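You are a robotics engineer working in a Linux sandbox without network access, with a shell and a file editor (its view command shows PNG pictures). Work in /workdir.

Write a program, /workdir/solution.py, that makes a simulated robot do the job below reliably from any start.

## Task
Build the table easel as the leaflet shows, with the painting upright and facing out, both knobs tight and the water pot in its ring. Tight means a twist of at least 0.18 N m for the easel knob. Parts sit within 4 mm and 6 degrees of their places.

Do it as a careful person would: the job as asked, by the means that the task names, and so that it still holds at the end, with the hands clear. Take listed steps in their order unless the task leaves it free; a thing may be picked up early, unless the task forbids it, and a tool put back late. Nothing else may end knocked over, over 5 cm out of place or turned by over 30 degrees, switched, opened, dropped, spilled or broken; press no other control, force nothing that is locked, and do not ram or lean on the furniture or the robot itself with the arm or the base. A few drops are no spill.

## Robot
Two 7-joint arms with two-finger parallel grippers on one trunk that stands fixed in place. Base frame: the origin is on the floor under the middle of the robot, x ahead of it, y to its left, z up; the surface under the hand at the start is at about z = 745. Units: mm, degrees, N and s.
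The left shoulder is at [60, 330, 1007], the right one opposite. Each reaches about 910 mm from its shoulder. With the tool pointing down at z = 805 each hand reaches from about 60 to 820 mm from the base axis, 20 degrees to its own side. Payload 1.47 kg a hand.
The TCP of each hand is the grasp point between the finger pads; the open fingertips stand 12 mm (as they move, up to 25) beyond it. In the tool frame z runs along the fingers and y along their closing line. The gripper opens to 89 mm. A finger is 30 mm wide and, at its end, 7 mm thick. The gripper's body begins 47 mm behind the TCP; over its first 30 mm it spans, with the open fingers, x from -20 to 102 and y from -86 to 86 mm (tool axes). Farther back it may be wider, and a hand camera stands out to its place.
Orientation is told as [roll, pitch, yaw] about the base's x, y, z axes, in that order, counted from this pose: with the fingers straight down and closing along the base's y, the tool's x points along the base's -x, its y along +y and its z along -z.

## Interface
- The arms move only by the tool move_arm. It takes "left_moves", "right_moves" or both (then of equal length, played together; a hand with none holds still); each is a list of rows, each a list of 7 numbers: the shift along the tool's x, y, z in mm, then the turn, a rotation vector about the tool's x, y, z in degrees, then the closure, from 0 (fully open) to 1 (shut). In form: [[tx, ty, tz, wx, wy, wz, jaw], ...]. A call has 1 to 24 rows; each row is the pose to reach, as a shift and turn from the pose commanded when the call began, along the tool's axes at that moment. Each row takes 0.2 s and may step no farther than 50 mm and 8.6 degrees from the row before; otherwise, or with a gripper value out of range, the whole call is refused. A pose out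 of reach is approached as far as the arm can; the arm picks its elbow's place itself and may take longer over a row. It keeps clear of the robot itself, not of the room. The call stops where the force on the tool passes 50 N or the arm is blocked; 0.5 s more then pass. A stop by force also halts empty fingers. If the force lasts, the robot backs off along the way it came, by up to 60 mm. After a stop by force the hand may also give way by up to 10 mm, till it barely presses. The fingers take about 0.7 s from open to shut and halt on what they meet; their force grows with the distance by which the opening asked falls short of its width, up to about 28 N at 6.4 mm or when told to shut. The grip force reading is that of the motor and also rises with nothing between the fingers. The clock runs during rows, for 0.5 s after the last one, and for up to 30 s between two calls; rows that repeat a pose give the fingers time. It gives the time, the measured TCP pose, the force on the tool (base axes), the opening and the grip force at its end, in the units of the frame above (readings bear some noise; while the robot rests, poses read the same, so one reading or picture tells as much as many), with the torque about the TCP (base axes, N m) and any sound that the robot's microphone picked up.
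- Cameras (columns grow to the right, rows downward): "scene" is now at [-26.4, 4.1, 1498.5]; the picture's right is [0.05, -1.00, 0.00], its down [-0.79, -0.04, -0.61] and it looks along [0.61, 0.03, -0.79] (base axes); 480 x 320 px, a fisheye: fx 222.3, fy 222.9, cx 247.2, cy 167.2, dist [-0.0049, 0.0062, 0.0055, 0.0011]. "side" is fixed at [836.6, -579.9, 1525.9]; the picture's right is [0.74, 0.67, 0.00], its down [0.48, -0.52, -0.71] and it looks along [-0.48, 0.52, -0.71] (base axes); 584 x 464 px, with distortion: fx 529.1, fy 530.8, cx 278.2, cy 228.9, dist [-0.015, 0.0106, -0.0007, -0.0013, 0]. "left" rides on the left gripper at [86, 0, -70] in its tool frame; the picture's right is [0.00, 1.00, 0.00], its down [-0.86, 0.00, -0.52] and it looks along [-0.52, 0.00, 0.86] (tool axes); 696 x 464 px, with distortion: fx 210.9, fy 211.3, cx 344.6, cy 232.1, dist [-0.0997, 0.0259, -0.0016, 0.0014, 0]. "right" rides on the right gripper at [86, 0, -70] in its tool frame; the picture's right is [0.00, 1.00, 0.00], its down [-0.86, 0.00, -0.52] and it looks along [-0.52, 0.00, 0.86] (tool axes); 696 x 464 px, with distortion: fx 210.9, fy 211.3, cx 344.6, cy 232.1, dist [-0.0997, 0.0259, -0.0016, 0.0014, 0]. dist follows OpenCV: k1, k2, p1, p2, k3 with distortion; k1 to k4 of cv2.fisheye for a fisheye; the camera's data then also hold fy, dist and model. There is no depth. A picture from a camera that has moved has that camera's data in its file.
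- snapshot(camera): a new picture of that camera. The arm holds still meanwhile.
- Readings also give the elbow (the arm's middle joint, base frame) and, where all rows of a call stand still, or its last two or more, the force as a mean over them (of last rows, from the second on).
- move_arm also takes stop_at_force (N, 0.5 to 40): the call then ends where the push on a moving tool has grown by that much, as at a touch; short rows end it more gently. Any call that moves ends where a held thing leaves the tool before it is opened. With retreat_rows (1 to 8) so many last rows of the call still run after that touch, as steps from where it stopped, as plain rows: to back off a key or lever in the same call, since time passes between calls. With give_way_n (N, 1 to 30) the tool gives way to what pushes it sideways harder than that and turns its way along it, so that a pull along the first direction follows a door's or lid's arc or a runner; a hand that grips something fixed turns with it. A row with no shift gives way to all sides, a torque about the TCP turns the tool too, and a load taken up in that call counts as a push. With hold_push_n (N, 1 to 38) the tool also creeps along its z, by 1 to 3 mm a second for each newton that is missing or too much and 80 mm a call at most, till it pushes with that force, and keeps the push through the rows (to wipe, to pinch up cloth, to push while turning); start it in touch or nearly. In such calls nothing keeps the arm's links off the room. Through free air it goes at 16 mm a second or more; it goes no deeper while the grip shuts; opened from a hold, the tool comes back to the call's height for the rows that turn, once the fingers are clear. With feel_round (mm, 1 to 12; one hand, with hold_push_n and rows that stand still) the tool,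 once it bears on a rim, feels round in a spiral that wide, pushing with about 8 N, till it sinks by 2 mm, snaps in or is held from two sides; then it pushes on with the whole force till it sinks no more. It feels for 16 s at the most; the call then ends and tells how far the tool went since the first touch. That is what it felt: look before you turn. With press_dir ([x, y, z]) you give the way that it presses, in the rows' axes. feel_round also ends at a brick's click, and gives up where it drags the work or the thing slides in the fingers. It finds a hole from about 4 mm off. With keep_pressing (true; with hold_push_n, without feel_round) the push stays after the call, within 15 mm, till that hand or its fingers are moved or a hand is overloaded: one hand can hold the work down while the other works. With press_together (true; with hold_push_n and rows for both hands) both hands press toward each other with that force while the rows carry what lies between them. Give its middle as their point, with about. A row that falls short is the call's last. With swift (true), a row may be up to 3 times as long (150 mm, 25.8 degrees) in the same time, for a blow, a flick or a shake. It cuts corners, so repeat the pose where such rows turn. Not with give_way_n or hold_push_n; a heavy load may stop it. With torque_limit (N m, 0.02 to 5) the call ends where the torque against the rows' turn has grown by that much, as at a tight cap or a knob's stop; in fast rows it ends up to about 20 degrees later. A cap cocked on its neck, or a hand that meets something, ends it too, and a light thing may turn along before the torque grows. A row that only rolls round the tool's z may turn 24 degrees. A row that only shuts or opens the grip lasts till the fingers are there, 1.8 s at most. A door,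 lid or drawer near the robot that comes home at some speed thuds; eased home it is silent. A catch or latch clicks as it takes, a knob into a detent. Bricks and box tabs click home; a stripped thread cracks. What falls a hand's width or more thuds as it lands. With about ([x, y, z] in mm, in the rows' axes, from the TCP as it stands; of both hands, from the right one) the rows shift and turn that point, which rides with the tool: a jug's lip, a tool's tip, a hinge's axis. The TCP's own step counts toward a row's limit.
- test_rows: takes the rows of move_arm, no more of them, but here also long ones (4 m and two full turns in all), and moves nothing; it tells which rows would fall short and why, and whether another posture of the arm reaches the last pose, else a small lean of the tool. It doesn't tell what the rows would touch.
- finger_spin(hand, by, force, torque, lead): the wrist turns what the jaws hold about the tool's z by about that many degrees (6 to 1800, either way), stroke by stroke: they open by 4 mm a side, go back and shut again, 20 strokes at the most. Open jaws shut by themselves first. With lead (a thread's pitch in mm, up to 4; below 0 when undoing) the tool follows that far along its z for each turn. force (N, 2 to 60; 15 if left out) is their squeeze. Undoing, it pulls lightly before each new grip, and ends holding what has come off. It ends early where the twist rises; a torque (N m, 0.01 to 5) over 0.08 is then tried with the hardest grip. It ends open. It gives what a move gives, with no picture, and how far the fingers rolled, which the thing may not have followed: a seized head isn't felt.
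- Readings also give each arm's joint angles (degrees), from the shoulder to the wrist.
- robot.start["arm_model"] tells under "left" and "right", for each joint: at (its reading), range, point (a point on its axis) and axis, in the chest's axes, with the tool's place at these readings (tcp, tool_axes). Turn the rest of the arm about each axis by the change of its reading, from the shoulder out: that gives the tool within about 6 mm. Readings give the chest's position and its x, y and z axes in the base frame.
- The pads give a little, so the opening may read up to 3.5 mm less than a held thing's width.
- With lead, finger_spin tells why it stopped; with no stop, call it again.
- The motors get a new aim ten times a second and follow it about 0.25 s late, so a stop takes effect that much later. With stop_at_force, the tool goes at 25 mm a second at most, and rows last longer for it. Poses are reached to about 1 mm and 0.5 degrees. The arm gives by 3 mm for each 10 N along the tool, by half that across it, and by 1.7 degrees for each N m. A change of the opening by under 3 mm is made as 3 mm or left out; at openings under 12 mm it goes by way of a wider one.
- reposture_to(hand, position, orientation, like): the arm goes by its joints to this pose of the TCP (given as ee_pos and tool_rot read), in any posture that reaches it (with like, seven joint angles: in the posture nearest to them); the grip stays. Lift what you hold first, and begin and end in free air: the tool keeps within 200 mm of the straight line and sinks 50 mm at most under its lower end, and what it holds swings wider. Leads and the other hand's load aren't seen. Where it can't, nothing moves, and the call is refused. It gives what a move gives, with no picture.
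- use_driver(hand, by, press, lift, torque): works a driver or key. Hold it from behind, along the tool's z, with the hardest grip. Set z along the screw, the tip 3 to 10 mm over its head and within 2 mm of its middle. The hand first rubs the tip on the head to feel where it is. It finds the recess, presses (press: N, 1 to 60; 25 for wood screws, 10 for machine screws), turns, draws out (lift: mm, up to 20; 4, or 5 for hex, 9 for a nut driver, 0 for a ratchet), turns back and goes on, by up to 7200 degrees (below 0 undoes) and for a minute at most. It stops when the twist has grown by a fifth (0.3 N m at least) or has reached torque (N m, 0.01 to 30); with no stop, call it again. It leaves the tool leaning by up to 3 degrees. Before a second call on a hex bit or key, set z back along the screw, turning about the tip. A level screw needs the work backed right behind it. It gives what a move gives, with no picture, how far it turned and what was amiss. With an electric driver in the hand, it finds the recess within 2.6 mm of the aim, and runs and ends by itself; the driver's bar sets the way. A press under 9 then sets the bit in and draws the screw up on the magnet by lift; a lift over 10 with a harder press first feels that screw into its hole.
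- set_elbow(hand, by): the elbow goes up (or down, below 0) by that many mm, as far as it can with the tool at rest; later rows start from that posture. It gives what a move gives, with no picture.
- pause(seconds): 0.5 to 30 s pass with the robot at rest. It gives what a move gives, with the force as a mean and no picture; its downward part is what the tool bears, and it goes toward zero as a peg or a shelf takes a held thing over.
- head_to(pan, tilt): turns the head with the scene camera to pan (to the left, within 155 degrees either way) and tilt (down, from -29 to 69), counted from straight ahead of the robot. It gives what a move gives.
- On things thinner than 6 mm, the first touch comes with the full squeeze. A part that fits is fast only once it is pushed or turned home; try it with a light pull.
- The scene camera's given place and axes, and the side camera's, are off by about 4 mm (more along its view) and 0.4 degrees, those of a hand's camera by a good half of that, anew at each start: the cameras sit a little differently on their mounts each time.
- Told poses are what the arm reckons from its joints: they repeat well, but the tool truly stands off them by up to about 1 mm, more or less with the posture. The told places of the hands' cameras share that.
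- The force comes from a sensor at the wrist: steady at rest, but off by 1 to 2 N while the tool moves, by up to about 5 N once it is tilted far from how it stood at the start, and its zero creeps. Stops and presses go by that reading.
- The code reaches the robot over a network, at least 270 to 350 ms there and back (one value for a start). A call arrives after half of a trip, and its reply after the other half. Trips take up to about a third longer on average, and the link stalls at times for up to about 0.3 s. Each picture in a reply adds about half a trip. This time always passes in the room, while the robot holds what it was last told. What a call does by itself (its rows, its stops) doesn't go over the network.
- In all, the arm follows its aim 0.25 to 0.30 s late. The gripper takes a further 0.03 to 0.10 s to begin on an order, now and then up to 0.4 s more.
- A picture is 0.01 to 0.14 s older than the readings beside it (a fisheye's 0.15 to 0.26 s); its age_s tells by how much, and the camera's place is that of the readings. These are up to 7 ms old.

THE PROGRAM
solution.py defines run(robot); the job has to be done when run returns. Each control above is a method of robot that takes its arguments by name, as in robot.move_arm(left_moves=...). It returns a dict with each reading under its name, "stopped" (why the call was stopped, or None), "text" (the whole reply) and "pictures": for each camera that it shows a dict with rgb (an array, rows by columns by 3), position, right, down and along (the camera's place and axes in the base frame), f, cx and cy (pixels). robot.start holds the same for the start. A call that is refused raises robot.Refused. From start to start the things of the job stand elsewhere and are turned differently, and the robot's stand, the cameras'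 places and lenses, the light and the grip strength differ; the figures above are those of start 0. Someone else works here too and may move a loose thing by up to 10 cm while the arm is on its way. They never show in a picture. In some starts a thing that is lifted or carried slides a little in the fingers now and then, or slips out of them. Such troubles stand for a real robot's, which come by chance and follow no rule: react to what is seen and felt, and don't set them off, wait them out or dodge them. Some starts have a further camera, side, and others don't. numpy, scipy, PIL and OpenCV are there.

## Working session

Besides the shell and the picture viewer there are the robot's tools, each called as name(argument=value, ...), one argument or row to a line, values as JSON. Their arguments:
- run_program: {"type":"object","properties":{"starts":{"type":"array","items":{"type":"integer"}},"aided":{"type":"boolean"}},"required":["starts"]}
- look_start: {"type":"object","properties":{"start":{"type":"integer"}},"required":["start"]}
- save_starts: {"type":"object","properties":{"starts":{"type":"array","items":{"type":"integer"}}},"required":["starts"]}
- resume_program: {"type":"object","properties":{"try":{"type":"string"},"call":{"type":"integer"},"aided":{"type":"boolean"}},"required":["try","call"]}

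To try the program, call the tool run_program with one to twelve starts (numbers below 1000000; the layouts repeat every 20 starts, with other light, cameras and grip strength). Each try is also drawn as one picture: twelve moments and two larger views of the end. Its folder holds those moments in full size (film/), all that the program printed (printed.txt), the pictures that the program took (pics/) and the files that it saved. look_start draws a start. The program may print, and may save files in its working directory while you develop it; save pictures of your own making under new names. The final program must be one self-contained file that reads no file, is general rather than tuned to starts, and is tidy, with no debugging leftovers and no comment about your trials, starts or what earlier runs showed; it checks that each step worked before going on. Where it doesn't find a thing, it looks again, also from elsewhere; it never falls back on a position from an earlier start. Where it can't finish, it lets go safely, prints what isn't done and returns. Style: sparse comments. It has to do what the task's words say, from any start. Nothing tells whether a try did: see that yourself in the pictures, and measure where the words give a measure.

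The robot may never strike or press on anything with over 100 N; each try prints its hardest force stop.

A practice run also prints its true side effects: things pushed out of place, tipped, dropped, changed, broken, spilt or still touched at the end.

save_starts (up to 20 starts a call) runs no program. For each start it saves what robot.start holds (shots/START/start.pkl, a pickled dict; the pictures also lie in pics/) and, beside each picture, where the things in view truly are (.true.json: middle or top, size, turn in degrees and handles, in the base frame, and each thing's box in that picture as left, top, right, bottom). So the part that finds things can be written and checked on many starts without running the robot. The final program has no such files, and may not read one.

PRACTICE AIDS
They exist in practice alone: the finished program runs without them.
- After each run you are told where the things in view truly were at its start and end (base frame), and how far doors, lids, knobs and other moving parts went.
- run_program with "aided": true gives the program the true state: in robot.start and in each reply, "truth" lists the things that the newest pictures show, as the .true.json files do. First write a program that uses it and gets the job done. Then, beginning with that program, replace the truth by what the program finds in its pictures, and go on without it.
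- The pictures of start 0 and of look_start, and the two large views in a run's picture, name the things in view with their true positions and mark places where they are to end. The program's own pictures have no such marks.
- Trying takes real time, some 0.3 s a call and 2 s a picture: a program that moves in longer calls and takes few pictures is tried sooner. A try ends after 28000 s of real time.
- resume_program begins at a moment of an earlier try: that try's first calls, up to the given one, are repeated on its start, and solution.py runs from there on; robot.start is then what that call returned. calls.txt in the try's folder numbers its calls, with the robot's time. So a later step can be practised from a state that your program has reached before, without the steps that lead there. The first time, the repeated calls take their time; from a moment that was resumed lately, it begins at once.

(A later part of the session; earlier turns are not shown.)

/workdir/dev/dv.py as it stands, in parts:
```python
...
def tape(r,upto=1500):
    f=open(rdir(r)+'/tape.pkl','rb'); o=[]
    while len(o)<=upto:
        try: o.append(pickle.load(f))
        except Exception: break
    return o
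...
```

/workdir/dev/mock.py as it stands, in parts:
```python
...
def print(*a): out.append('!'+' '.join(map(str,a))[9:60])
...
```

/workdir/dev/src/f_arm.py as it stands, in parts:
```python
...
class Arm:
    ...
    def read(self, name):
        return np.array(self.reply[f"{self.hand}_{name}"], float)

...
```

```bash
cd /workdir/dev/src; cat i_*.py ../trace.py
```

```text
# ---------------------------------------------------------------- the leaflet's steps

TRIES, TIGHT, STROKE = 14, 0.18, 155.0


class Step:
    """A part's seat on the base and its way there. It may slide down the last of the way by itself."""

    def __init__(self, kind, place, method, *corners, slide=0.0):
        self.kind, self.seat, self.method, self.slide = kind, shift(*place), method, slide
        corners = np.array((corners or ((0, 0, STUD_TIP + 22 - place[2]),)) + ((0, 0, 0),), float)
        self.way = np.concatenate([np.linspace(a, b, int(length(b - a) / 12) + 2) for a, b in zip(corners, corners[1:])])
        self.over_studs = corners[0, 2] + place[2] > STUD_TIP
        self.part, self.misses = None, 0


def persist(action, *arguments):
    """Repeats an action till it tells that it is done."""
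    reason = "the part could not be taken as needed"
    for _ in range(TRIES):
        try:
            if action(*arguments):
                return
        except Mishap as mishap:
            reason = str(mishap)
            print(f"Held up: {reason}.")
    raise Defeat(reason)


class Builder(Handler):
    def steps(self):
        uprights = [upright.middle for upright in self.loose(UPRIGHT)]
        sides = sorted(SIDES, key=lambda s: -sum(length(apply(self.base.pose, s * SPAN * EX) - p) for p in uprights))
        return ([Step(UPRIGHT, (s * SPAN, SOCKET_Y, 6), self.stand_in_socket, (0, 0, 45)) for s in sides]
                + [Step(RISER, (s * SPAN, SOCKET_Y, 28), self.thread, slide=175) for s in sides]
                + [Step(LEDGE, (0, SOCKET_Y, 50), self.thread, slide=150),
                   Step(PAINTING, (0, SOCKET_Y - 22, 62), self.stand_in_groove, (0, -45, 30), (0, 0, 22)),
                   Step(CLAMP, (0, SOCKET_Y, 173), self.thread),
                   Step(RAIL, (0, SOCKET_Y, 222), self.thread)]
                + [Step(KNOB, (s * SPAN, SOCKET_Y, 232), self.screw_on) for s in sides]
                + [Step(POT, (0, RING_Y, 6), self.set_in_ring, (0, 0, 45))])

    def build(self):
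        persist(self.survey)
        for step in self.steps():
            persist(self.attempt, step)

    def attempt(self, step):
        if not any(arm.load for arm in self.arms):
            part = step.part or self.pick_out(step)
            felt_home, step.part, step.misses = step.part, None, 0
            views = self.inspect(part, step)
            if felt_home and self.accept(part, step):
                return True
            self.fetch(part, step, views)
        return any(self.deliver(arm, step) for arm in self.arms if arm.load)

    def pick_out(self, step):
        lost = [kind for kind in (BASE, step.kind)
                if sum(part.merit > 0 for part in self.loose(kind)) + len(self.built_in(kind)) < KIT[kind]]
        if lost:
            self.take_stock(Chart(self.overview(), *AREA, TABLE), lost, fallen=True)
            self.move_base(self.base.pose)
        if not self.loose(step.kind):
            raise Mishap(f"no {step.kind.name} is to be seen")
        home = (self.base.pose @ step.seat)[:3, 3]
        part = min(self.loose(step.kind), key=lambda part: (part.tries // 2, length(part.middle - home)))
        part.tries += 1
        return part

    def deliver(self, arm, step):
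        part, width = arm.load, arm.read("width")
        costs, heights = self.place_costs(arm, part, Grasp(inverse(arm.hold), width, width, 0), step)
        ill_held = abs(width - GRASPS[part.kind][0].width) > 4 or step.misses >= 2 and part.kind is not PAINTING
        if costs.min() >= 100 or ill_held:
            self.lay_ready(arm)
            return False
        seat, height = step.seat @ part.kind.alike[costs.argmin()], heights[costs.argmin()]
        ready = self.base.pose @ shift(*step.way[0]) @ seat
        views = []
        if step.over_studs:
            offsets = (-40, 55), (-40, -55), (20, 60), (20, -60), (-90, 50), (-90, -50), (70, 60), (70, -60)
            views = self.look_from(arm, [ready @ inverse(arm.hold) @ shift(*offset) for offset in offsets], 2)
        self.travel(arm, ready @ inverse(arm.hold))
        views.append(arm.look())
        if not self.check_base(arm, views):
            raise Mishap("the base has moved")
        if abs(arm.read("width") - width) > 3:
            raise Mishap(f"the {part.kind.name} has slid in the fingers")
        if step.over_studs:
            self.check_studs(views)
        top = arm.aim[2, 3] + 30 * (not step.over_studs)
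        try:
            step.misses += 1
            step.method(arm, raised(self.base.pose @ seat, height))
            arm.load, step.part = None, part
        finally:
            if not arm.load:
                arm.grip(width + 12)
            arm.go(raised(arm.aim, top - arm.aim[2, 3]), step=15)
        part.pose = self.base.pose @ seat
        return self.confirm(arm, part, step)

    def confirm(self, arm, part, step):
        """Looks from above and from the front whether the part has stayed on its seat."""
        views, arm.opening = [arm.look()], OPEN
        views += self.look_from(arm, [shift(*self.base.pose[:3, 1] * y) @ arm.aim for y in (-110, -70, 90)], 1)
        self.check_base(arm, views)
        others = outlines(self.standing(part))
        seen = best_fit(part.kind, [self.base.pose @ step.seat], views, others, slack(1.5, 1.5))
        rival = polish(seen, views, others)
        seen = rival if rival.merit > 1.25 * seen.merit else seen
        part.settle(seen.pose)
        if seen.merit < LIKELY or not self.accept(part, step):
            raise Mishap(f"the {part.kind.name} is not seen on its seat")
        return True

    def accept(self, part, step):
        """Counts the part as built in if it is on its seat. Only the painting is free to sit beside it."""
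        error = inverse(self.base.pose @ step.seat) @ part.pose
        offset = (apply(error, part.kind.middle) - part.kind.middle) / (3 if part.kind is PAINTING else 7, 6, 6)
        if np.abs(offset).max() < 1 and tilt_of(error) < 4.5 + 150 / part.kind.radius:
            part.seat = step.seat
            self.move_base(self.base.pose)
        return part.seat is not None

    @staticmethod
    def enter(arm, mouth, depth, scatter):
        """Lowers the load through a narrow mouth; where it bears on the rim, lifts it and tries beside."""
        clear = 10
        for offset in np.r_[np.zeros((1, 3)), circle(scatter, 0, 6)[[0, 3, 1, 4, 2, 5]]]:
            aimed = mouth @ shift(*offset)
            arm.put(raised(aimed, clear + 3), raised(aimed, clear))
            left = arm.feel(raised(aimed, -depth))
            if left < 2:
                return
            clear = max(left - depth, 0) + 3
            arm.go(raised(arm.aim, 5))
        raise Mishap(f"the {arm.load.kind.name} does not go in")

    @staticmethod
    def press_home(arm, home, force=4.0):
        """Lowers the load till it bears. That also tells how deep it sits in the fingers."""
        if (arm.pose @ arm.hold - home)[2, 3] > 20:
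            arm.feel(raised(home, 10), 6, 5)
        above = arm.feel(raised(home, -18), force) - 18
        if not -16 < above < 9:
            raise Mishap(f"the {arm.load.kind.name} does not come to rest on its seat")
        arm.hold = inverse(arm.pose) @ raised(arm.pose @ arm.hold, -above)

    def stand_in_socket(self, arm, home):
        """Dips a corner of the foot into the socket, draws it into the socket's corner and rights the upright."""
        mouth = raised(home, 22)

        def leaning(corner, lean, out, up):
            outward = mouth[:3, :3] @ unit(corner)
            return shift(*out * outward + up * EZ) @ about(apply(mouth, corner), turn(np.cross(EZ, outward), lean)) @ mouth

        corners = circle(10.6, 0)[1::2]
        tools = [leaning(corner, 9, 0, 0) @ inverse(arm.hold) for corner in corners]
        corner = corners[self.awkwardness(arm, tools, hand_balls(15)).argmin()]
        at = functools.partial(leaning, corner)
        for inside_by in (3.5, 6.5, 5):
            arm.put(at(9, -inside_by, 18), at(9, -inside_by, 12))
            arm.feel(at(9, -inside_by, -6), 2)
            up = apply(arm.aim @ arm.hold, corner)[2] - mouth[2, 3]
            arm.put(at(9, 0, up), *[at(lean, 2.5, up) for lean in (9, 6, 3, 1, 0)])
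            if arm.feel(at(0, 1, up - 6), 3) < 2:
                return self.press_home(arm, raised(home, up + 2))
            arm.go(raised(arm.aim, 12))
        raise Mishap("the upright does not go into its socket")

    def over_tips(self, kind, home):
        """The pose in which the part's holes meet the tips of the studs, as they lean."""
        tips = np.array([apply(inverse(home) @ upright.pose, [0, 0, 237.5]) for upright in self.built_in(UPRIGHT)])
        if kind.radius < SPAN:
            return home @ shift(*tips[length(tips).argmin()])
        return home @ flat(tips.mean(0) - 5 * (kind is CLAMP) * EZ, wrap(heading(tips[1] - tips[0]), 180))

    def thread(self, arm, home):
        kind = arm.load.kind
        self.enter(arm, self.over_tips(kind, home), 8, 1.5 if kind is RAIL else 4)
        if kind in (CLAMP, RAIL):
            self.press_home(arm, home)
        elif arm.feel(home, 6, 5) > 4:
            raise Mishap(f"the {kind.name} sticks on the upright")

    def stand_in_groove(self, arm, home):
        arm.put(raised(home, 24), step=12)
        self.enter(arm, raised(home, 12), 8, 2)
        self.press_home(arm, home)

    def set_in_ring(self, arm, home):
        self.enter(arm, raised(home, 14), 7, 1.6)
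        self.press_home(arm, home, 3)

    def screw_on(self, arm, home):
        """Feels the rail's height with the knob, sets the knob on its stud and turns it, stroke by stroke."""
        knob, on_rail = arm.load, placed(home, apply(self.built_in(RAIL)[0].pose, [0, 0, 10]))
        arm.put(raised(on_rail, 32), raised(on_rail, 12))
        self.press_home(arm, on_rail, 2.5)
        arm.put(raised(on_rail, 25))
        self.enter(arm, self.over_tips(KNOB, home), 5, 1.5)
        foot = (arm.pose @ arm.hold)[:3, 3]
        start = flat(foot, arm.bearing(foot) + 260) @ GRASPS[KNOB][0].pose
        wanted = TIGHT + 0.045
        for stroke in range(26):
            arm.grip(42)
            back = -80 - arm.roll
            arm.spin(np.clip(back + wrap(turn_vector(inverse(arm.aim) @ start)[2] - back), -170, 170), 22)
            arm.go(start @ shift(z=min(1 + stroke * STROKE / 360, 6)))
            rest = arm.read("moment")[2]
            arm.grip(0)
            if arm.read("width") < 22:
                knob.merit = 0
                raise Mishap("the knob is no longer on its stud")
            if arm.spin(STROKE, 22, 1.0, torque_limit=0.1):
                if self.tighten(arm, rest) > wanted:
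                    return
                wanted = TIGHT + 0.005
        raise Defeat("the knob does not get tight")

    @staticmethod
    def tighten(arm, rest):
        """Turns on by small steps, over which the fingers may slip. Tells the greatest twist that was felt."""
        twists = [arm.read("moment")[2] - rest]
        while max(twists) < TIGHT + 0.065 and len(twists) < 12 and arm.roll < 150:
            arm.spin(4.5, 2)
            twists.append(arm.read("moment")[2] - rest)
        return max(twists)

    def withdraw(self):
        """Sets down what is still held and takes both hands away."""
        for arm in sorted(self.arms, key=lambda arm: -distance(arm.aim, arm.aside)):
            with contextlib.suppress(Mishap):
                if arm.load:
                    self.lay_ready(arm)
            with contextlib.suppress(Mishap):
                if arm.load:
                    height = arm.aim[2, 3] - TABLE
                    arm.go(raised(arm.aim, -height), step=4, stop_at_force=3)
                    arm.let_go(arm.read("width") + 12, placed(arm.aim, [*arm.aim[:2, 3], TABLE + height]))
            try:
                self.park(arm)
            except Mishap:
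                arm.go(raised(arm.aim, max(OVERHEAD - arm.aim[2, 3], 1)), step=5, stop_at_force=4)


def run(robot):
    cv2.setNumThreads(1)
    builder = Builder(robot)
    try:
        builder.build()
        print("The easel is built.")
    except (Defeat, Mishap) as trouble:
        missing = [kind.name for kind in list(KIT)[1:] for _ in range(KIT[kind] - len(builder.built_in(kind)))]
        print(f"Stopped, as {trouble}. Not in place: {', '.join(missing)}.")
    builder.withdraw()


# ======== dev harness
import pickle, time, os, traceback, builtins
np.set_printoptions(suppress=True, linewidth=220, precision=1)
_T0 = time.time(); _LOG = None; _N = [0, 0.0]
def L(*a):
    global _LOG
    if _LOG is None: _LOG = open(globals().get('LOGFILE', 'log.txt'), 'w')
    builtins.print(f'[{_N[0]} {_N[1]:.0f}s]', *a, file=_LOG, flush=True)
def print(*a):
    L('!!', *a); builtins.print(_N[0], str(a[0]).replace('Held up: ', '')[:110])
def P(T): return '%s y%.1f t%.1f' % (T[:3, 3], yaw_of(T), tilt_of(T))
def D(a, b):
    d = inverse(a) @ b; return '%s%s' % (d[:3, 3], turn_vector(d))
NAMES = {'base': 'base', 'upright': 'upright', 'riser': 'block', 'ledge': 'ledge', 'painting': 'painting', 'clamp bar': 'bar', 'head rail': 'rail', 'knob': 'knob', 'water pot': 'pot', 'board': 'board'}
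_TRUTH = []
def TR(t):
    c = [u for u in _TRUTH if u['name'].endswith(NAMES[t.kind.name])]
    if not c: return ''
    u = min(c, key=lambda u: length(t.middle - u['centre']))
    return 'TRUE d%s y%s t%s' % (t.middle - u['centre'], u['yaw'], u['tilt'])
def TH(t): return '%s %s y%.1f t%.1f m%.2f %s' % (t.kind.name, t.middle, yaw_of(t.pose), tilt_of(t.pose), t.merit, TR(t))
class Spy:
    def __init__(s, robot):
        s.r, s.start, s.Refused = robot, robot.start, robot.Refused
        s.f = open(globals().get('TAPE', 'tape.pkl'), 'wb'); s.keep('start', {}, robot.start)
    def keep(s, name, kw, r):
        q = dict(r); q['pictures'] = {k: {**p, 'rgb': cv2.imencode('.png', p['rgb'])[1]} for k, p in (r.get('pictures') or {}).items() if k in HANDS}
        pickle.dump((name, kw, q), s.f); s.f.flush()
    def __getattr__(s, name):
        def call(**kw):
            _N[0] += 1
            if _N[1] > globals().get('MAXT', 1500) or time.time() - _T0 > globals().get('MAXR', 3000): builtins.print('GUARD'); raise KeyboardInterrupt
            r = getattr(s.r, name)(**kw); _N[1] = r.get('t', _N[1]); s.keep(name, kw, r)
            if r.get('truth') and name == 'snapshot': _TRUTH[:] = r['truth']
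            if name not in ('snapshot', 'test_rows'):
                h = kw.get('hand') or ('left' if 'left_moves' in kw else 'right'); rows = kw.get(h + '_moves', ())
                st = r['stopped'] or ''
                L('  ', h[0], name[:4], len(rows), {k[:6]: v for k, v in kw.items() if 'moves' not in k} or '', np.array(r[h + '_ee_pos']), np.array(r[h + '_tool_rot']), 'F', np.array(r[h + '_wrist_force']), 'Mz', r[h + '_moment'][2], 'w', r[h + '_width'], 'J', np.array(r[h + '_joint angles'][4:]).astype(int), 'TOUCH' if 'as much as was asked' in st else st[:200])
            return r
        return call
def spy(cls, name, before=None, after=None):
    f = getattr(cls, name)
    def g(*a, **k):
        b = before(*a, **k) if before else None
        try: r = f(*a, **k)
        except Mishap:
            if name == 'locate': after(None, b, *a, **k)
            raise
        if after: after(r, b, *a, **k)
        return r
    setattr(cls, name, g)
def _look(v, b, arm, view, hand):
    L('HELD', 'SLID ' + D(b, arm.hold) if b is not arm.hold else '', '%.2f/%.2f' % (agreement(arm.load.kind, view.pose @ arm.sighting[0], [view], hand)[0], arm.sighting[1]), TR(arm.load))
spy(Arm, 'follow_load', lambda arm, *a: arm.hold, _look)
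spy(Bench, 'take_stock', None, lambda r, b, s, chart, kinds, **k: [L('STOCK', TH(t)) for kind in kinds for t in s.loose(kind)])
def _acc(s, part, step):
    e = inverse(s.base.pose @ step.seat) @ part.pose; L('ACCEPT?', apply(e, part.kind.middle) - part.kind.middle, 't%.1f' % tilt_of(e), 'merits %.2f %.2f' % _PM[0], TR(part))
_PM = [(0, 0)]
def polish(t, *a, _f=polish):
    r = _f(t, *a); _PM[0] = (t.merit, r.merit); return r
spy(Builder, 'accept', _acc)
spy(Bench, 'calibrate', None, lambda r, b, s, arm: L('CALIB', arm.hand, D(np.eye(4), arm.mount[0]), TH(s.base)))
spy(Bench, 'locate', lambda s, arm, t, *a: t.middle, lambda r, b, s, arm, t, *a: L('LOCATE', t.middle - b, TH(t)))
spy(Bench, 'check_base', lambda s, *a: s.base.pose, lambda r, b, s, arm, views: L('BASE', r, D(b, s.base.pose), '%.2f %d' % agreement(BASE, s.base.pose, views, outlines(s.standing(s.base))), TR(s.base)))
spy(Bench, 'check_studs', None, lambda r, b, s, views: L('STUDS', *[apply(u.seat, [0, 0, 237.5])[:2] for u in s.built_in(UPRIGHT)], *['%.2f %d' % agreement(STUD, u.pose, views, outlines(s.standing(u))) for u in s.built_in(UPRIGHT)]))
spy(Handler, 'plan', None, lambda r, b, s, t, step: L('PLAN %.1f' % r[0], r[1].hand, 'g%.1f' % r[2].cost, lean_and_yaw(t.pose @ r[3] @ r[2].pose), r[4]))
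KINDS = {k: v for k, v in globals().items() if isinstance(v, Kind)}
class _Pk(pickle.Pickler):
    def persistent_id(s, o):
        if isinstance(o, Spy): return 'robot'
        if isinstance(o, Kind): return [k for k, v in KINDS.items() if v is o][0]
        if isinstance(o, View): return 'none'
        if isinstance(o, type) and o in (Arm, Thing, Obstacle, Step): return o.__name__
_STEP = [0]
def _do(s, step):
    L('=== STEP', _STEP[0], step.kind.name, step.seat[:3, 3], 'cpu %.0f' % time.process_time())
    with open(f'state{_STEP[0]}.pkl', 'wb') as f: _Pk(f).dump((s.__dict__, _N[0]))
    _STEP[0] += 1
    if _STEP[0] > globals().get('STOP', 99): raise KeyboardInterrupt
def persist(action, *a, _f=persist):
    if a:
        s, step = action.__self__, a[0]
        if any(distance(p.seat, step.seat) < 8 for p in s.built_in(step.kind)): return
        _do(s, step)
    elif 'RESUME' in globals(): return
    _f(action, *a)
    if a: L('DONE', *[TH(t) for t in s.built_in(step.kind)])
_RNG = []; _DROPPED = set()
def _drive(s, arm, goal, _f=Bench.drive):
    if not _RNG: _RNG.append(np.random.default_rng(int(abs(arm.robot.start['left_ee_pos'][0]) * 10) + globals().get('SEED', 0)))
    if arm.load and id(arm.load) not in _DROPPED and 'DROP' in globals():
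        _DROPPED.add(id(arm.load))
        if _RNG[0].random() < DROP.get(arm.load.kind, 0):
            poses = s.route(arm, goal); arm.play(poses[:max(1, int(len(poses) * _RNG[0].uniform(0.15, 1)))])
            L('DROP', arm.load.kind.name, apply(arm.pose @ arm.hold, arm.load.kind.middle))
            jaw = 1 - (arm.read('width') + 5) / OPEN
            arm.call(arm.robot.move_arm, **{arm.hand + '_moves': [[0, 0, 0, 0, 0, 0, jaw]] * 4}); arm.play([arm.aim])
    return _f(s, arm, goal)
Bench.drive = _drive
def restore(robot, f):
    class U(pickle.Unpickler):
        def persistent_load(s, k): return robot if k == 'robot' else None if k == 'none' else globals()[k]
    b = Builder.__new__(Builder); d, _N[0] = U(open(f, 'rb')).load(); b.__dict__.update(d); return b
_run = run
def run(robot):
    robot = Spy(robot); cv2.setNumThreads(1)
    try:
        if 'RESUME' in globals():
            b = restore(robot, f'/workdir/runs/{RESUME[0]}/state{RESUME[1]}.pkl'); _STEP[0] = RESUME[1]
            for a in b.arms:
                a.reply = robot.start
                if distance(a.aim, a.pose) > 3: a.aim = a.pose
            if 'FIX' in globals(): FIX(b)
            Builder.__init__ = lambda s, robot: s.__dict__.update(b.__dict__)
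        _run(robot)
    except KeyboardInterrupt: pass
    except Exception as e:
        L(traceback.format_exc()); builtins.print('EXC', repr(e)[:150])
    L('END cpu %.0f' % time.process_time(), __import__('resource').getrusage(0).ru_maxrss // 1000, 'MB'); builtins.print('steps', _STEP[0])
```

```bash
cd /workdir; ./lg 21_48 745 762 j; echo; ./lg 21_54 232 250 j; cat dev/dv.py
```

```text
745 r 24 [393.3 172.2 816.4] [-0.1 14.9 149.8] w 27.8 J [-48 64 118] 
746 HELD 0.67/0.24 TRUE d[0.7 -1.3 -2.4] y67 t87
747 r 1 [392.9 173.6 799] [-0.1 14.9 149.9] w 27.8 J [-49 62 119] 
748 r 13 {2.5} [392.9 173.2 784.5] [-0.1 14.9 149.8] w 27.8 J [-50 61 120] TOUCH
749 r 1 [392.9 173.1 784.4] [-0.1 14.9 149.8] w 34.8 J [-50 61 120] 
750 r 10 [407.6 164.7 785.7] [0.2 -31.8 150] w 34.8 J [-21 60 87] 
751 r 1 [407.6 164.6 785.9] [0.2 -31.8 150] w 27.8 J [-21 60 87] 
752 r 16 [381.2 179.3 781] [0.2 58.2 150.1] w 27.8 J [-70 88 138] 
753 r 1 [381.3 179.4 780.7] [0.2 58.2 150.1] w 42.2 J [-70 88 138] 
754 r 3 [370.3 186.3 795.5] [0.3 58.1 150.2] w 42.2 J [-69 90 137] 
754 PLAN 0.1 left g0 [0 0 0 165] True
755 r 24 [370.3 186.3 795.5] [0.2 58.2 150.2] w 42.2 J [-69 90 137] 
756 r 24 [370.3 186.3 795.5] [0.3 58.2 150.2] w 42.2 J [-69 90 137] 
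756 LOCATE [0 0 0] knob [397.4 170.2 765.5] y150 t0 m0.56 TRUE d[0.4 -0.8 -33.5] y67 t87
756 !! Held up: the right hand is held up on its way.
756 PLAN 0.1 left g0 [0 0 0 165] True
757 r 24 [370.3 186.3 795.5] [0.3 58.2 150.2] w 42.2 J [-69 90 137] 
758 r 24 [370.3 186.3 795.5] [0.3 58.2 150.2] w 42.2 J [-69 90 137] 
758 LOCATE [0 0 0] knob [397.4 170.2 765.5] y150 t0 m0.56 TRUE d[0.4 -0.8 -33.5] y67 t87
758 !! Held up: the right hand is held up on its way.
758 PLAN 0.1 left g0 [0 0 0 165] True
759 r 24 [370.3 186.3 795.6] [0.3 58.2 150.2] w 42.2 J [-69 90 137] 
760 r 24 [370.3 186.3 795.5] [0.3 58.2 150.2] w 42.2 J [-69 90 137] 
760 LOCATE [0 0 0] knob [397.4 170.2 765.5] y150 t0 m0.56 TRUE d[0.4 -0.8 -33.5] y67 t87
760 !! Held up: the right hand is held up on its way.
760 PLAN 0.1 left g0 [0 0 0 165] True
761 r 24 [370.3 186.3 795.5] [0.3 58.2 150.2] w 42.2 J [-69 90 137] 
762 r 24 [370.2 186.3 795.5] [0.3 58.2 150.2] w 42.2 J [-69 90 137] 
762 LOCATE [0 0 0] knob [397.4 170.2 765.5] y150 t0 m0.56 TRUE d[0.4 -0.8 -33.5] y67 t87
762 !! Held up: the right hand is held up on its way.
762 PLAN 0.1 left g0 [0 0 0 165] True

232 l 4 [491 298.1 930.8] [0 0.2 86] w 0 J [0 56 -90] 
233 LOCATE [3.4 -2.2 18.1] ledge [441.4 268.5 783.9] y-99.8 t90.2 m0.67 TRUE d[-1.6 -0.5 2.9] y-99 t90
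233 PLAN 10.5 left g10.4 [14.2 -2.2 0 80.2] False
234 l 4 [437.8 248 850.4] [0.1 -14.4 80.2] w 44.5 J [-19 45 -67] 
236 l 1 [438.5 251 839.7] [0.6 -14.2 80] w 44.5 J [-19 44 -67] 
237 l 12 {5} [440.2 264.4 785.8] [0.6 -14.2 80.1] w 44.5 J [-27 35 -62] 
238 l 1 [440.2 264.3 786.1] [0.6 -14.2 80] w 24.1 J [-27 34 -62] 
240 l 7 [440.2 263.9 859.5] [0.6 -14.2 80] w 24.1 J [-18 46 -70] 
241 HELD 0.46/0.49 TRUE d[-0.1 -0.7 2.6] y-100 t90
242 l 24 [305.1 -54.4 933.9] [-43.6 41.1 157.8] w 24.1 J [-23 67 77] 
243 l 10 [305 -54.3 934] [-43.7 41 157.7] w 24.1 J [-23 67 77] 
243 !! Held up: the left hand is held up on its way.
244 l 10 [305 -54.3 934] [-43.7 41 157.7] w 24.1 J [-23 67 77] 
245 l 10 [305 -54.3 934] [-43.7 41 157.7] w 24.1 J [-23 67 77] 
245 !! Held up: the left hand is held up on its way.
246 l 10 [305 -54.3 934] [-43.7 41 157.7] w 24.1 J [-23 67 77] 
247 l 10 [305 -54.3 934] [-43.7 41 157.7] w 24.1 J [-23 67 77] 
247 !! Held up: the left hand is held up on its way.
248 l 10 [304.9 -54.3 934] [-43.7 41 157.7] w 24.1 J [-23 67 77] 
249 l 10 [305 -54.3 934] [-43.7 41 157.7] w 24.1 J [-23 67 77] 
249 !! Held up: the left hand is held up on its way.
250 l 10 [304.9 -54.3 934] [-43.7 41 157.7] w 24.1 J [-23 67 77] 
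import glob,sys,pickle,time
sys.path.insert(0,'/workdir/dev')
from viz import load,save,grid,rect,loadpic
for _f in sorted(glob.glob('/workdir/dev/src/*.py')): exec(compile(open(_f).read(),_f,'exec'))
np.set_printoptions(suppress=True,linewidth=200,precision=2)
def draw(view,items,s=3,pad=25,found=True,others=(),gamma=1):
    px=np.concatenate([view.project(apply(p,sh.points)) for sh,p in items])
    lo=np.maximum(px.min(0)-pad,0).astype(int); hi=np.minimum(px.max(0)+pad,view.rgb.shape[1::-1]).astype(int)
    if (hi-lo<5).any(): return np.zeros((10,10,3),np.uint8)
    if s>20: s=s/max(hi-lo)
    im=cv2.resize(view.rgb[lo[1]:hi[1],lo[0]:hi[0]],None,fx=s,fy=s,interpolation=cv2.INTER_CUBIC)
    im=(255*(im/255.)**gamma).astype(np.uint8)
    f=lambda q: tuple(np.round(((q-lo+.5)*s-.5)*16).astype(int))
    for sh,p in items:
        e=Edges(view,sh,p,2.5,others)
        for q,m,st in zip(view.project(apply(p,e.points)),e.found,e.strength):
            if found and st>.3: cv2.line(im,f(q),f(m),(255,0,0),1,cv2.LINE_AA,4)
            cv2.circle(im,f(q),12,(0,255,0) if st>.3 else (0,120,255),-1,cv2.LINE_AA,4)
    return im
def lines(shape,vp,reach=3,minw=6):
    """per model edge: least-squares offset from (view,pose) pairs"""
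    G={}
    for v,P in vp:
        e=Edges(v,shape,P,reach); miss,w,g=e.misses(P); g=g@P[:3,:3]
        for p,m,gg,st,wt in zip(e.points,miss,g,e.strength,e.weights):
            i=np.argmin(length(shape.points-p))
            if length(shape.points[i]-p)>1e-6: continue
            t=shape.tangents[i]; ax=np.argmax(abs(t))
            if abs(t[ax])<.99999: continue
            G.setdefault((ax,*[round(float(p[k]),1) if k!=ax else None for k in range(3)]),[]).append((*gg,m,st*wt))
    for k,r in sorted(G.items(),key=lambda a:str(a[0])):
        r=np.array(r); w=r[:,4].copy()
        if w.sum()<minw: continue
        for _ in range(8):
            A=r[:,:3]; d=np.linalg.solve(A.T@(w[:,None]*A)+np.eye(3)*.05,A.T@(w*r[:,3])); res=r[:,3]-A@d; w=r[:,4]/(1+(res/.4)**2)
        print('xyz'[k[0]],[None if a is None else a for a in k[1:]],'->',[None if a is None else round(float(a+b),1) for a,b in zip(k[1:],d)],'n',int(w.sum()),'res',round(float(np.median(abs(res))),2))
if 'hand_shape' not in globals(): exec(open('/workdir/dev/ex.py').read().split('import pickle')[0])
def rd(st,h):
    T=np.eye(4); T[:3,:3]=Rotation.from_euler('xyz',st[h+'_tool_rot'],degrees=True).as_matrix(); return placed(T@DOWN,st[h+'_ee_pos'])
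def lv(f,mount=None,h=None):
    p=load(f); h=h or p['hand']; v=View(p,mount or [p.get('mount',np.eye(4))]); v.hand=h; st=p['state']; v.tool=rd(st,h); v.state=st; v.truth=p.get('truth'); v.aim=p.get('aim')
    v.blockers=[(hand_shape(st[h+'_width']),v.tool,2.5)]; return v
def tpose(truth,name,shape,i=0):
    t=sorted([t for t in truth if t['name']==name],key=lambda t:t['centre'][1])[i]
    return flat(t['centre'],t['yaw'])@shift(*-shape.middle)
cv2.setNumThreads(1)
def rdir(r): a,b=r.split('_'); return f'/workdir/runs/{int(a):03d}_start{b}'
@functools.cache
def tape(r,upto=1500):
    f=open(rdir(r)+'/tape.pkl','rb'); o=[]
    while len(o)<=upto:
        try: o.append(pickle.load(f))
        except Exception: break
    return o
def state(r,n):
    class U(pickle.Unpickler):
        def persistent_load(s,k): return None if k in('none','robot') else globals()[k]
    b=Builder.__new__(Builder); d,b.call=U(open(rdir(r)+f'/state{n}.pkl','rb')).load(); b.__dict__.update(d); return b
def snaps(r,a,b): return [i for i,(n,k,q) in enumerate(tape(r)) if n=='snapshot' and a<=i<=b]
def stepsnaps(r,n):
    import os
    return snaps(r,state(r,n).call+1,state(r,n+1).call if os.path.exists(rdir(r)+f'/state{n+1}.pkl') else 9999)
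def tv(r,i):
    n,k,q=tape(r)[i]; h=k['camera']; p=dict(q['pictures'][h]); p['rgb']=cv2.imdecode(p['rgb'],1)
    st=[x for _,_,x in tape(r)[:i] if h+'_ee_pos' in x][-1]
    v=View(p,state(r,0).arms[h=='right'].mount); v.tool=rd(st,h); v.blockers=[(hand_shape(st[h+'_width']),v.tool,2.5)]; v.truth=q.get('truth'); v.hand=h; v.n=i; return v
def near(truth,name,kind,point):
    t=min([t for t in truth if t['name'].endswith(name)],key=lambda t:length(np.array(t['centre'])-point))
    return flat(t['centre'],t['yaw'])@shift(*-kind.middle)
def crop(v,point,r=30,s=4):
    c=v.project(np.array(point,float)); M=np.array([[s,0,-(c[0]-r)*s],[0,s,-(c[1]-r)*s]]); return cv2.warpAffine(v.rgb,M,(int(2*r*s),int(2*r*s)),flags=cv2.INTER_CUBIC)
```

```bash
cd /workdir; cat dev/x1.py
```

```text
def _run(robot):
    b = restore(robot, '/workdir/runs/016_start20/state9.pkl'); arm = b.arms[1]; arm.reply = robot.start; arm.aim = arm.pose; arm.opening = 42
    def kn():
        T = robot.snapshot(camera='right')['truth']; f = lambda n: min([t for t in T if t['name'].endswith(n)] or [{'yaw': 0, 'centre': [0, 0, 0]}], key=lambda t: length(np.array(t['centre'][:2]) - [498, -33]))['yaw']
        return '%d/%d' % (f('knob'), f('upright'))
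    o = []
    def note(s=''): o.append('%s%d:%.2f:%s' % (s, lean_and_yaw(arm.pose)[3], arm.read('moment')[2], kn()))
    start = arm.aim
    arm.grip(0); note(); arm.spin(100, 10); note()
    for i in range(12): arm.spin(5, 2); note()
    for step in (2, 5):
      for lim in (0.2, 0.22, 0.24, 0.26, 0.29):
        arm.grip(42); arm.spin(turn_vector(inverse(arm.aim) @ start)[2], 22); arm.go(start); arm.grip(0)
        s = arm.spin(94, step * 2, torque_limit=lim); note('\n%d %.2f %s ' % (step * 2, lim, s))
    arm.grip(42); note('\n')
    builtins.print(*o)
```

```bash
cd /workdir/dev; cat > /tmp/a.py <<'E'
exec(open('/workdir/dev/dv.py').read())
for r,ns in (('21_48',(754,755)),('21_54',(241,242,243))):
    T=tape(r)
    for n in ns:
        q=T[n][2]; print(r,n,q['stopped']); print(q['text'][:900]); print()
m=T[0][2]['arm_model']['left']
for k in m: print(k,np.array(m[k]))
E
python3 /tmp/a.py
```

```text
21_48 754 None
t: 1497.5
left_ee_pos: [250.1, 530.1, 1060.6]
left_tool_rot: [0.1, -0.1, -179.7]
left_wrist_force: [0.7, 0.8, -0.2]
left_moment: [-0.14, 0.1, 0.01]
left_width: 88.4
left_grip_force: 0.0
left_joint angles: [-28.8, -41.2, -12.0, 135.6, -7.9, 85.1, -37.0]
left_elbow: [-80.1, 264.9, 1261.1]
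right_ee_pos: [370.3, 186.3, 795.5]
right_tool_rot: [0.3, 58.1, 150.2]
right_wrist_force: [1.4, -0.6, -2.4]
right_moment: [-0.09, -0.16, -0.05]
right_width: 42.2
right_grip_force: 0.1
right_joint angles: [63.5, 55.7, 21.4, 77.2, -69.6, 90.6, 137.7]
right_elbow: [162.8, -79.9, 1132.2]
right hand out of reach, approached as far as the arm can: row 2 (row 2: the arm would meet the other arm; short by 15.0 mm and 0.0 degrees)
right joints allow a turn about the tool's z of: [30.0, -310.0]
chest position: [-0.1, 0.1, 1007.1]
chest axes: [[1.0, 0.0, 0.0], [0.0, 1.0, 0.0], [0.0, 0.0, 1.0]]
head pan, tilt: [1.8, 

21_48 755 None
t: 1498.6
left_ee_pos: [250.1, 530.1, 1060.6]
left_tool_rot: [0.1, -0.1, -179.7]
left_wrist_force: [0.6, 0.8, -0.3]
left_moment: [-0.15, 0.09, 0.0]
left_width: 88.4
left_grip_force: 0.0
left_joint angles: [-28.8, -41.2, -12.0, 135.6, -7.9, 85.1, -37.0]
left_elbow: [-80.1, 264.9, 1261.1]
right_ee_pos: [370.3, 186.3, 795.5]
right_tool_rot: [0.2, 58.2, 150.2]
right_wrist_force: [1.7, -0.6, -2.5]
right_moment: [-0.09, -0.15, -0.06]
right_width: 42.2
right_grip_force: 0.1
right_joint angles: [63.6, 55.7, 21.4, 77.2, -69.6, 90.6, 137.7]
right_elbow: [162.8, -79.9, 1132.2]
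right hand out of reach, approached as far as the arm can: row 1 (row 1: the arm would meet the other arm; short by 33.0 mm and 0.0 degrees)
right joints allow a turn about the tool's z of: [30.0, -310.0]
chest position: [-0.1, 0.1, 1007.1]
chest axes: [[1.0, 0.0, 0.0], [0.0, 1.0, 0.0], [0.0, 0.0, 1.0]]
head pan, tilt: [1.8, 

21_54 241 None
taken

21_54 242 None
t: 483.7
left_ee_pos: [305.1, -54.4, 933.9]
left_tool_rot: [-43.6, 41.1, 157.8]
left_wrist_force: [-0.4, -0.8, -0.8]
left_moment: [0.03, 0.01, 0.04]
left_width: 24.1
left_grip_force: 27.6
left_joint angles: [-38.2, -35.5, 109.7, 117.3, -23.2, 67.8, 77.7]
left_elbow: [-55.0, 177.2, 1235.0]
left hand out of reach, approached as far as the arm can: row 21 (row 21: the arm would meet the other arm; short by 11.0 mm and 3.0 degrees)
right_ee_pos: [250.0, -529.7, 1059.8]
right_tool_rot: [0.2, -0.1, -179.9]
right_wrist_force: [-0.3, 0.8, 0.0]
right_moment: [-0.12, -0.05, 0.0]
right_width: 88.8
right_grip_force: 0.1
right_joint angles: [-24.3, -42.1, -14.9, 135.9, -10.1, 85.3, -34.8]
right_elbow: [-90.1, -277.0, 1258.1]
left joints allow a turn about the tool's z of: [80.0, -10.0]
chest position: [-0.1, -0.0, 1007.0]
chest axes: [[1.0, 0.0, 0.0], [0.0, 1.0, 0.0], [0.0, 0.0, 1.0]]
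head pan, tilt:

21_54 243 None
t: 484.8
left_ee_pos: [305.0, -54.3, 934.0]
left_tool_rot: [-43.7, 41.0, 157.7]
left_wrist_force: [-0.4, -0.8, -0.8]
left_moment: [0.03, 0.02, 0.05]
left_width: 24.1
left_grip_force: 27.9
left_joint angles: [-38.1, -35.5, 109.6, 117.3, -23.2, 67.8, 77.6]
left_elbow: [-55.0, 177.2, 1235.0]
left hand out of reach, approached as far as the arm can: row 1 (row 1: the arm would meet the other arm; short by 19.0 mm and 5.0 degrees)
right_ee_pos: [250.1, -529.7, 1059.8]
right_tool_rot: [0.1, -0.1, -179.9]
right_wrist_force: [-0.2, 0.7, 0.0]
right_moment: [-0.12, -0.05, 0.0]
right_width: 88.8
right_grip_force: 0.2
right_joint angles: [-24.3, -42.1, -14.9, 135.9, -10.1, 85.3, -34.8]
right_elbow: [-90.1, -277.0, 1258.1]
left joints allow a turn about the tool's z of: [80.0, -10.0]
chest position: [-0.1, -0.0, 1007.0]
chest axes: [[1.0, 0.0, 0.0], [0.0, 1.0, 0.0], [0.0, 0.0, 1.0]]
head pan, tilt: [

at [  38.94  -18.14  -15.11  121.66   -4.83   75.92 -154.3 ]
range [[-175.  175.]
 [-116.  118.]
 [-175.  175.]
 [  -3.  181.]
 [-175.  175.]
 [ -95.  178.]
 [-175.  175.]]
point [[ 60.  330.    0. ]
 [ 60.  330.    0. ]
 [-10.9 387.3 278.4]
 [ 35.1 367.7 294.2]
 [354.2 221.2 285.9]
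 [354.2 221.2 285.9]
 [422.7 188.3 189. ]]
axis [[ 0.    0.   -1.  ]
 [ 0.63  0.78  0.  ]
 [ 0.24 -0.2  -0.95]
 [ 0.41  0.91 -0.08]
 [-0.87  0.42  0.24]
 [ 0.43  0.9   0.  ]
 [-0.   -0.    1.  ]]
slides [False False False False False False False]
tcp [422.8 188.3  39.2]
tool_axes [[-1.  0. -0.]
 [ 0.  1.  0.]
 [ 0.  0. -1.]]
```

```bash
cd /workdir; ./lg 21_40 45 100 f
```

```text
45 l 10 [487.1 208.8 1043.1] [-0.1 0.1 74.6] F [0.3 0 0.2] Mz 0.01 w 88.8 
47 l 4 [591.4 210.9 1041.9] [0 0 74.5] F [0.1 0.4 0.1] Mz 0 w 88.8 
48 LOCATE [-8.2 95.7 -9.7] upright [526.3 291 867.9] y90.1 t0.7 m0.48 TRUE d[1.3 1 -4.1] y-90 t0
48 PLAN 0 left g0 [0.7 -0.2 0 90.1] True
49 l 4 [475.5 291.5 1032.8] [-0.1 -0.1 90.1] F [0.1 0.4 0] Mz 0 w 88.8 
51 l 4 [576.1 321.1 1032.6] [0.1 -0.1 90] F [0.3 0.3 0.3] Mz 0 w 88.8 
52 LOCATE [-0.1 -0.5 4] upright [526.1 290.4 871.8] y90.4 t0.1 m0.51 TRUE d[1.1 0.4 -0.2] y-90 t0
52 PLAN 0 left g0 [-0.1 0 0 -89.6] True
53 l 24 [533.5 295.3 1033.3] [0 0.1 -115.3] F [0.4 0.3 0.2] Mz 0 w 41.1 
54 l 5 [526 290.5 1023.8] [0 0 -89.5] F [0.3 0.3 0.2] Mz 0 w 41.1 
56 l 1 [526.2 290.8 1012.9] [0 0 -89.1] F [0.2 0.3 0.3] Mz 0 w 41.1 
57 l 12 {5} [526.1 290.5 957.8] [0 0 -89.1] F [0.4 0.5 0.4] Mz 0.01 w 41.1 
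58 l 1 [526.1 290.6 958.2] [0 0 -89.1] F [0.2 0.5 0.6] Mz 0.02 w 15.2 
60 l 7 [525.8 290.4 1041.4] [0 0 -89] F [0.3 0.3 -0.3] Mz 0 w 15.2 
61 HELD 0.66/0.70 TRUE d[-0.2 0.4 -0.1] y-89 t0
62 l 18 [389.4 -23.7 1001.8] [0 0 175.8] F [0.3 0.4 0.3] Mz 0 w 15.2 
63 HELD 0.70/0.70 TRUE d[0.4 0.3 -0.7] y176 t0
63 BASE True [-0.5 -0.1 0][0 0 -0] 0.83 246 TRUE d[2.2 0.1 0.9] y176 t0
64 l 3 [368.8 -43.3 990.7] [-6.4 6.1 175.2] F [0.3 0.3 0.1] Mz 0 w 14.8 
65 l 10 {2} [369 -42.8 976] [-6.4 6.1 175.2] F [0.1 0.5 0.9] Mz 0 w 14.8 TOUCH
66 l 6 [388.8 -25.5 977.5] [0 0 175.5] F [-0.2 0.7 0.4] Mz 0 w 14.8 
67 l 4 {3} [389.5 -24.5 970.5] [0 0 175.5] F [-0.1 0.5 -0.2] Mz 0.01 w 14.8 
68 l 17 {4.0} [390.1 -23.9 956.3] [0 0.1 175.5] F [0.2 0.5 1.1] Mz 0.01 w 14.8 TOUCH
69 l 1 [390.2 -23.9 956.3] [0 0 175.5] F [0.4 0.4 0.6] Mz 0 w 26.6 
70 l 6 [390.5 -23.9 1031.8] [0 0.1 175.6] F [0.5 0.3 0.3] Mz 0 w 26.6 
72 l 4 [398.6 86.1 1032.3] [0.1 0.1 175.4] F [0.4 0.4 0.1] Mz 0.01 w 88.8 
73 BASE True [0 0.3 0.1][0 0 0] 0.81 433 TRUE d[2.2 -0.3 1] y176 t0
73 ACCEPT? [0.2 -0.2 0] t0.1 merits 0.57 0.59 TRUE d[1.1 0.2 0.5] y176 t0
73 DONE upright [390.3 -24.1 870.5] y175.6 t0 m0.51 TRUE d[1.3 -0.1 0.5] y176 t0
73 === STEP 1 upright [-55 14 6] cpu 29
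73 PLAN 0 left g0 [-0.7 -0.3 0 145] True
74 l 6 [498.3 178.3 1029.9] [0.1 -0.1 145.1] F [0.7 0.2 0.7] Mz -0.01 w 88.8 
76 l 4 [530.7 278.1 1029.7] [0.1 -0.1 145.1] F [0.2 0.1 0.3] Mz 0 w 88.8 
77 LOCATE [-0.7 0.8 7] upright [526.1 220.4 871.5] y2 t0.1 m0.47 TRUE d[1.1 0.4 -0.5] y-90 t0
77 PLAN 0 left g0 [-0.1 0 0 -88] True
78 l 22 [526 220.5 1022.5] [-0.1 0.1 -88.2] F [0.2 0.3 0.6] Mz 0 w 40.7 
80 l 1 [526 220.5 1013.5] [0 0.1 -87.8] F [0.2 0.2 0.5] Mz 0.02 w 40.7 
81 l 11 {5} [526.6 220.4 957.7] [-0.1 0.1 -87.7] F [0.2 0.2 0.5] Mz -0.01 w 40.7 
82 l 1 [526.5 220.4 957.9] [-0.1 0.1 -87.8] F [0 0.3 0.7] Mz 0 w 15.2 
84 l 7 [526.6 220.4 1040.2] [-0.1 0.1 -87.7] F [0.2 0.4 -0.2] Mz 0 w 15.2 
85 HELD 0.67/0.70 TRUE d[0.4 0.7 -0.1] y-88 t0
86 l 13 [505.1 14.2 1009.2] [0.3 0 -166.2] F [0.2 0.1 0.3] Mz 0 w 15.2 
86 DROP upright [505.4 13.8 922.9]
87 l 4 [505.1 14.6 1008.7] [-0.1 0.1 -166.1] F [0.2 0.3 0.3] Mz 0.01 w 20 
88 l 1 [505.5 14.1 1013.1] [0.1 0.4 -166.1] F [0.1 0.1 6.5] Mz -0.02 w 5.5 
89 l 4 [502.3 -32.9 1013.5] [-0.5 0.8 175.8] F [0.1 2.4 17] Mz 0.03 w 5.9 
90 l 9 {8} [500.7 -32.5 1041.7] [0.1 0 175.6] F [0 0.3 -0.1] Mz 0 w 5.2 
91 HELD SLID [-9.8 -0.1 10.5][0 -0.1 0] 0.73/0.70 TRUE d[8.8 -0.2 45.8] y-169 t1
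91 !! Held up: the left hand met something on its way.
92 l 24 [350.9 -38.3 1041.7] [0.1 -0.2 30] F [0 0.2 0.1] Mz 0.01 w 5.2 
93 l 3 [352.9 -42.7 985.2] [-0.5 -0.7 30] F [-1.5 1.8 30.1] Mz -0.01 w 5.5 
94 l 9 {8} [351.4 -38.6 1009.5] [0.2 0 30] F [0.1 0.1 -0.1] Mz 0 w 5.2 
95 HELD 0.64/0.70 TRUE d[-7.4 -4.6 45.6] y45 t0
95 !! Held up: the left hand met something on its way.
96 l 4 [350.8 -38.9 985.2] [0.3 0.1 30.1] F [0 0.2 0] Mz 0.01 w 5.2 stopped in row 4 (left hand): the force on the tool passed its limit at 50 N (the readings are from after the stop); the comm
97 l 9 {8} [350.8 -39.1 1025.4] [0.3 0.1 30.1] F [0 0 -0.1] Mz 0 w 5.2 
98 HELD 0.60/0.70 TRUE d[-7.2 -5 45.6] y45 t0
98 !! Held up: the left hand met something on its way.
99 l 2 [353.8 -43.2 985.3] [-0.6 -0.5 30.1] F [0 2 28.9] Mz -0.01 w 5.2 
100 l 9 {8} [351.3 -39 1009.2] [0 0 30.2] F [0 0.1 -0.2] Mz 0 w 5.2 
```

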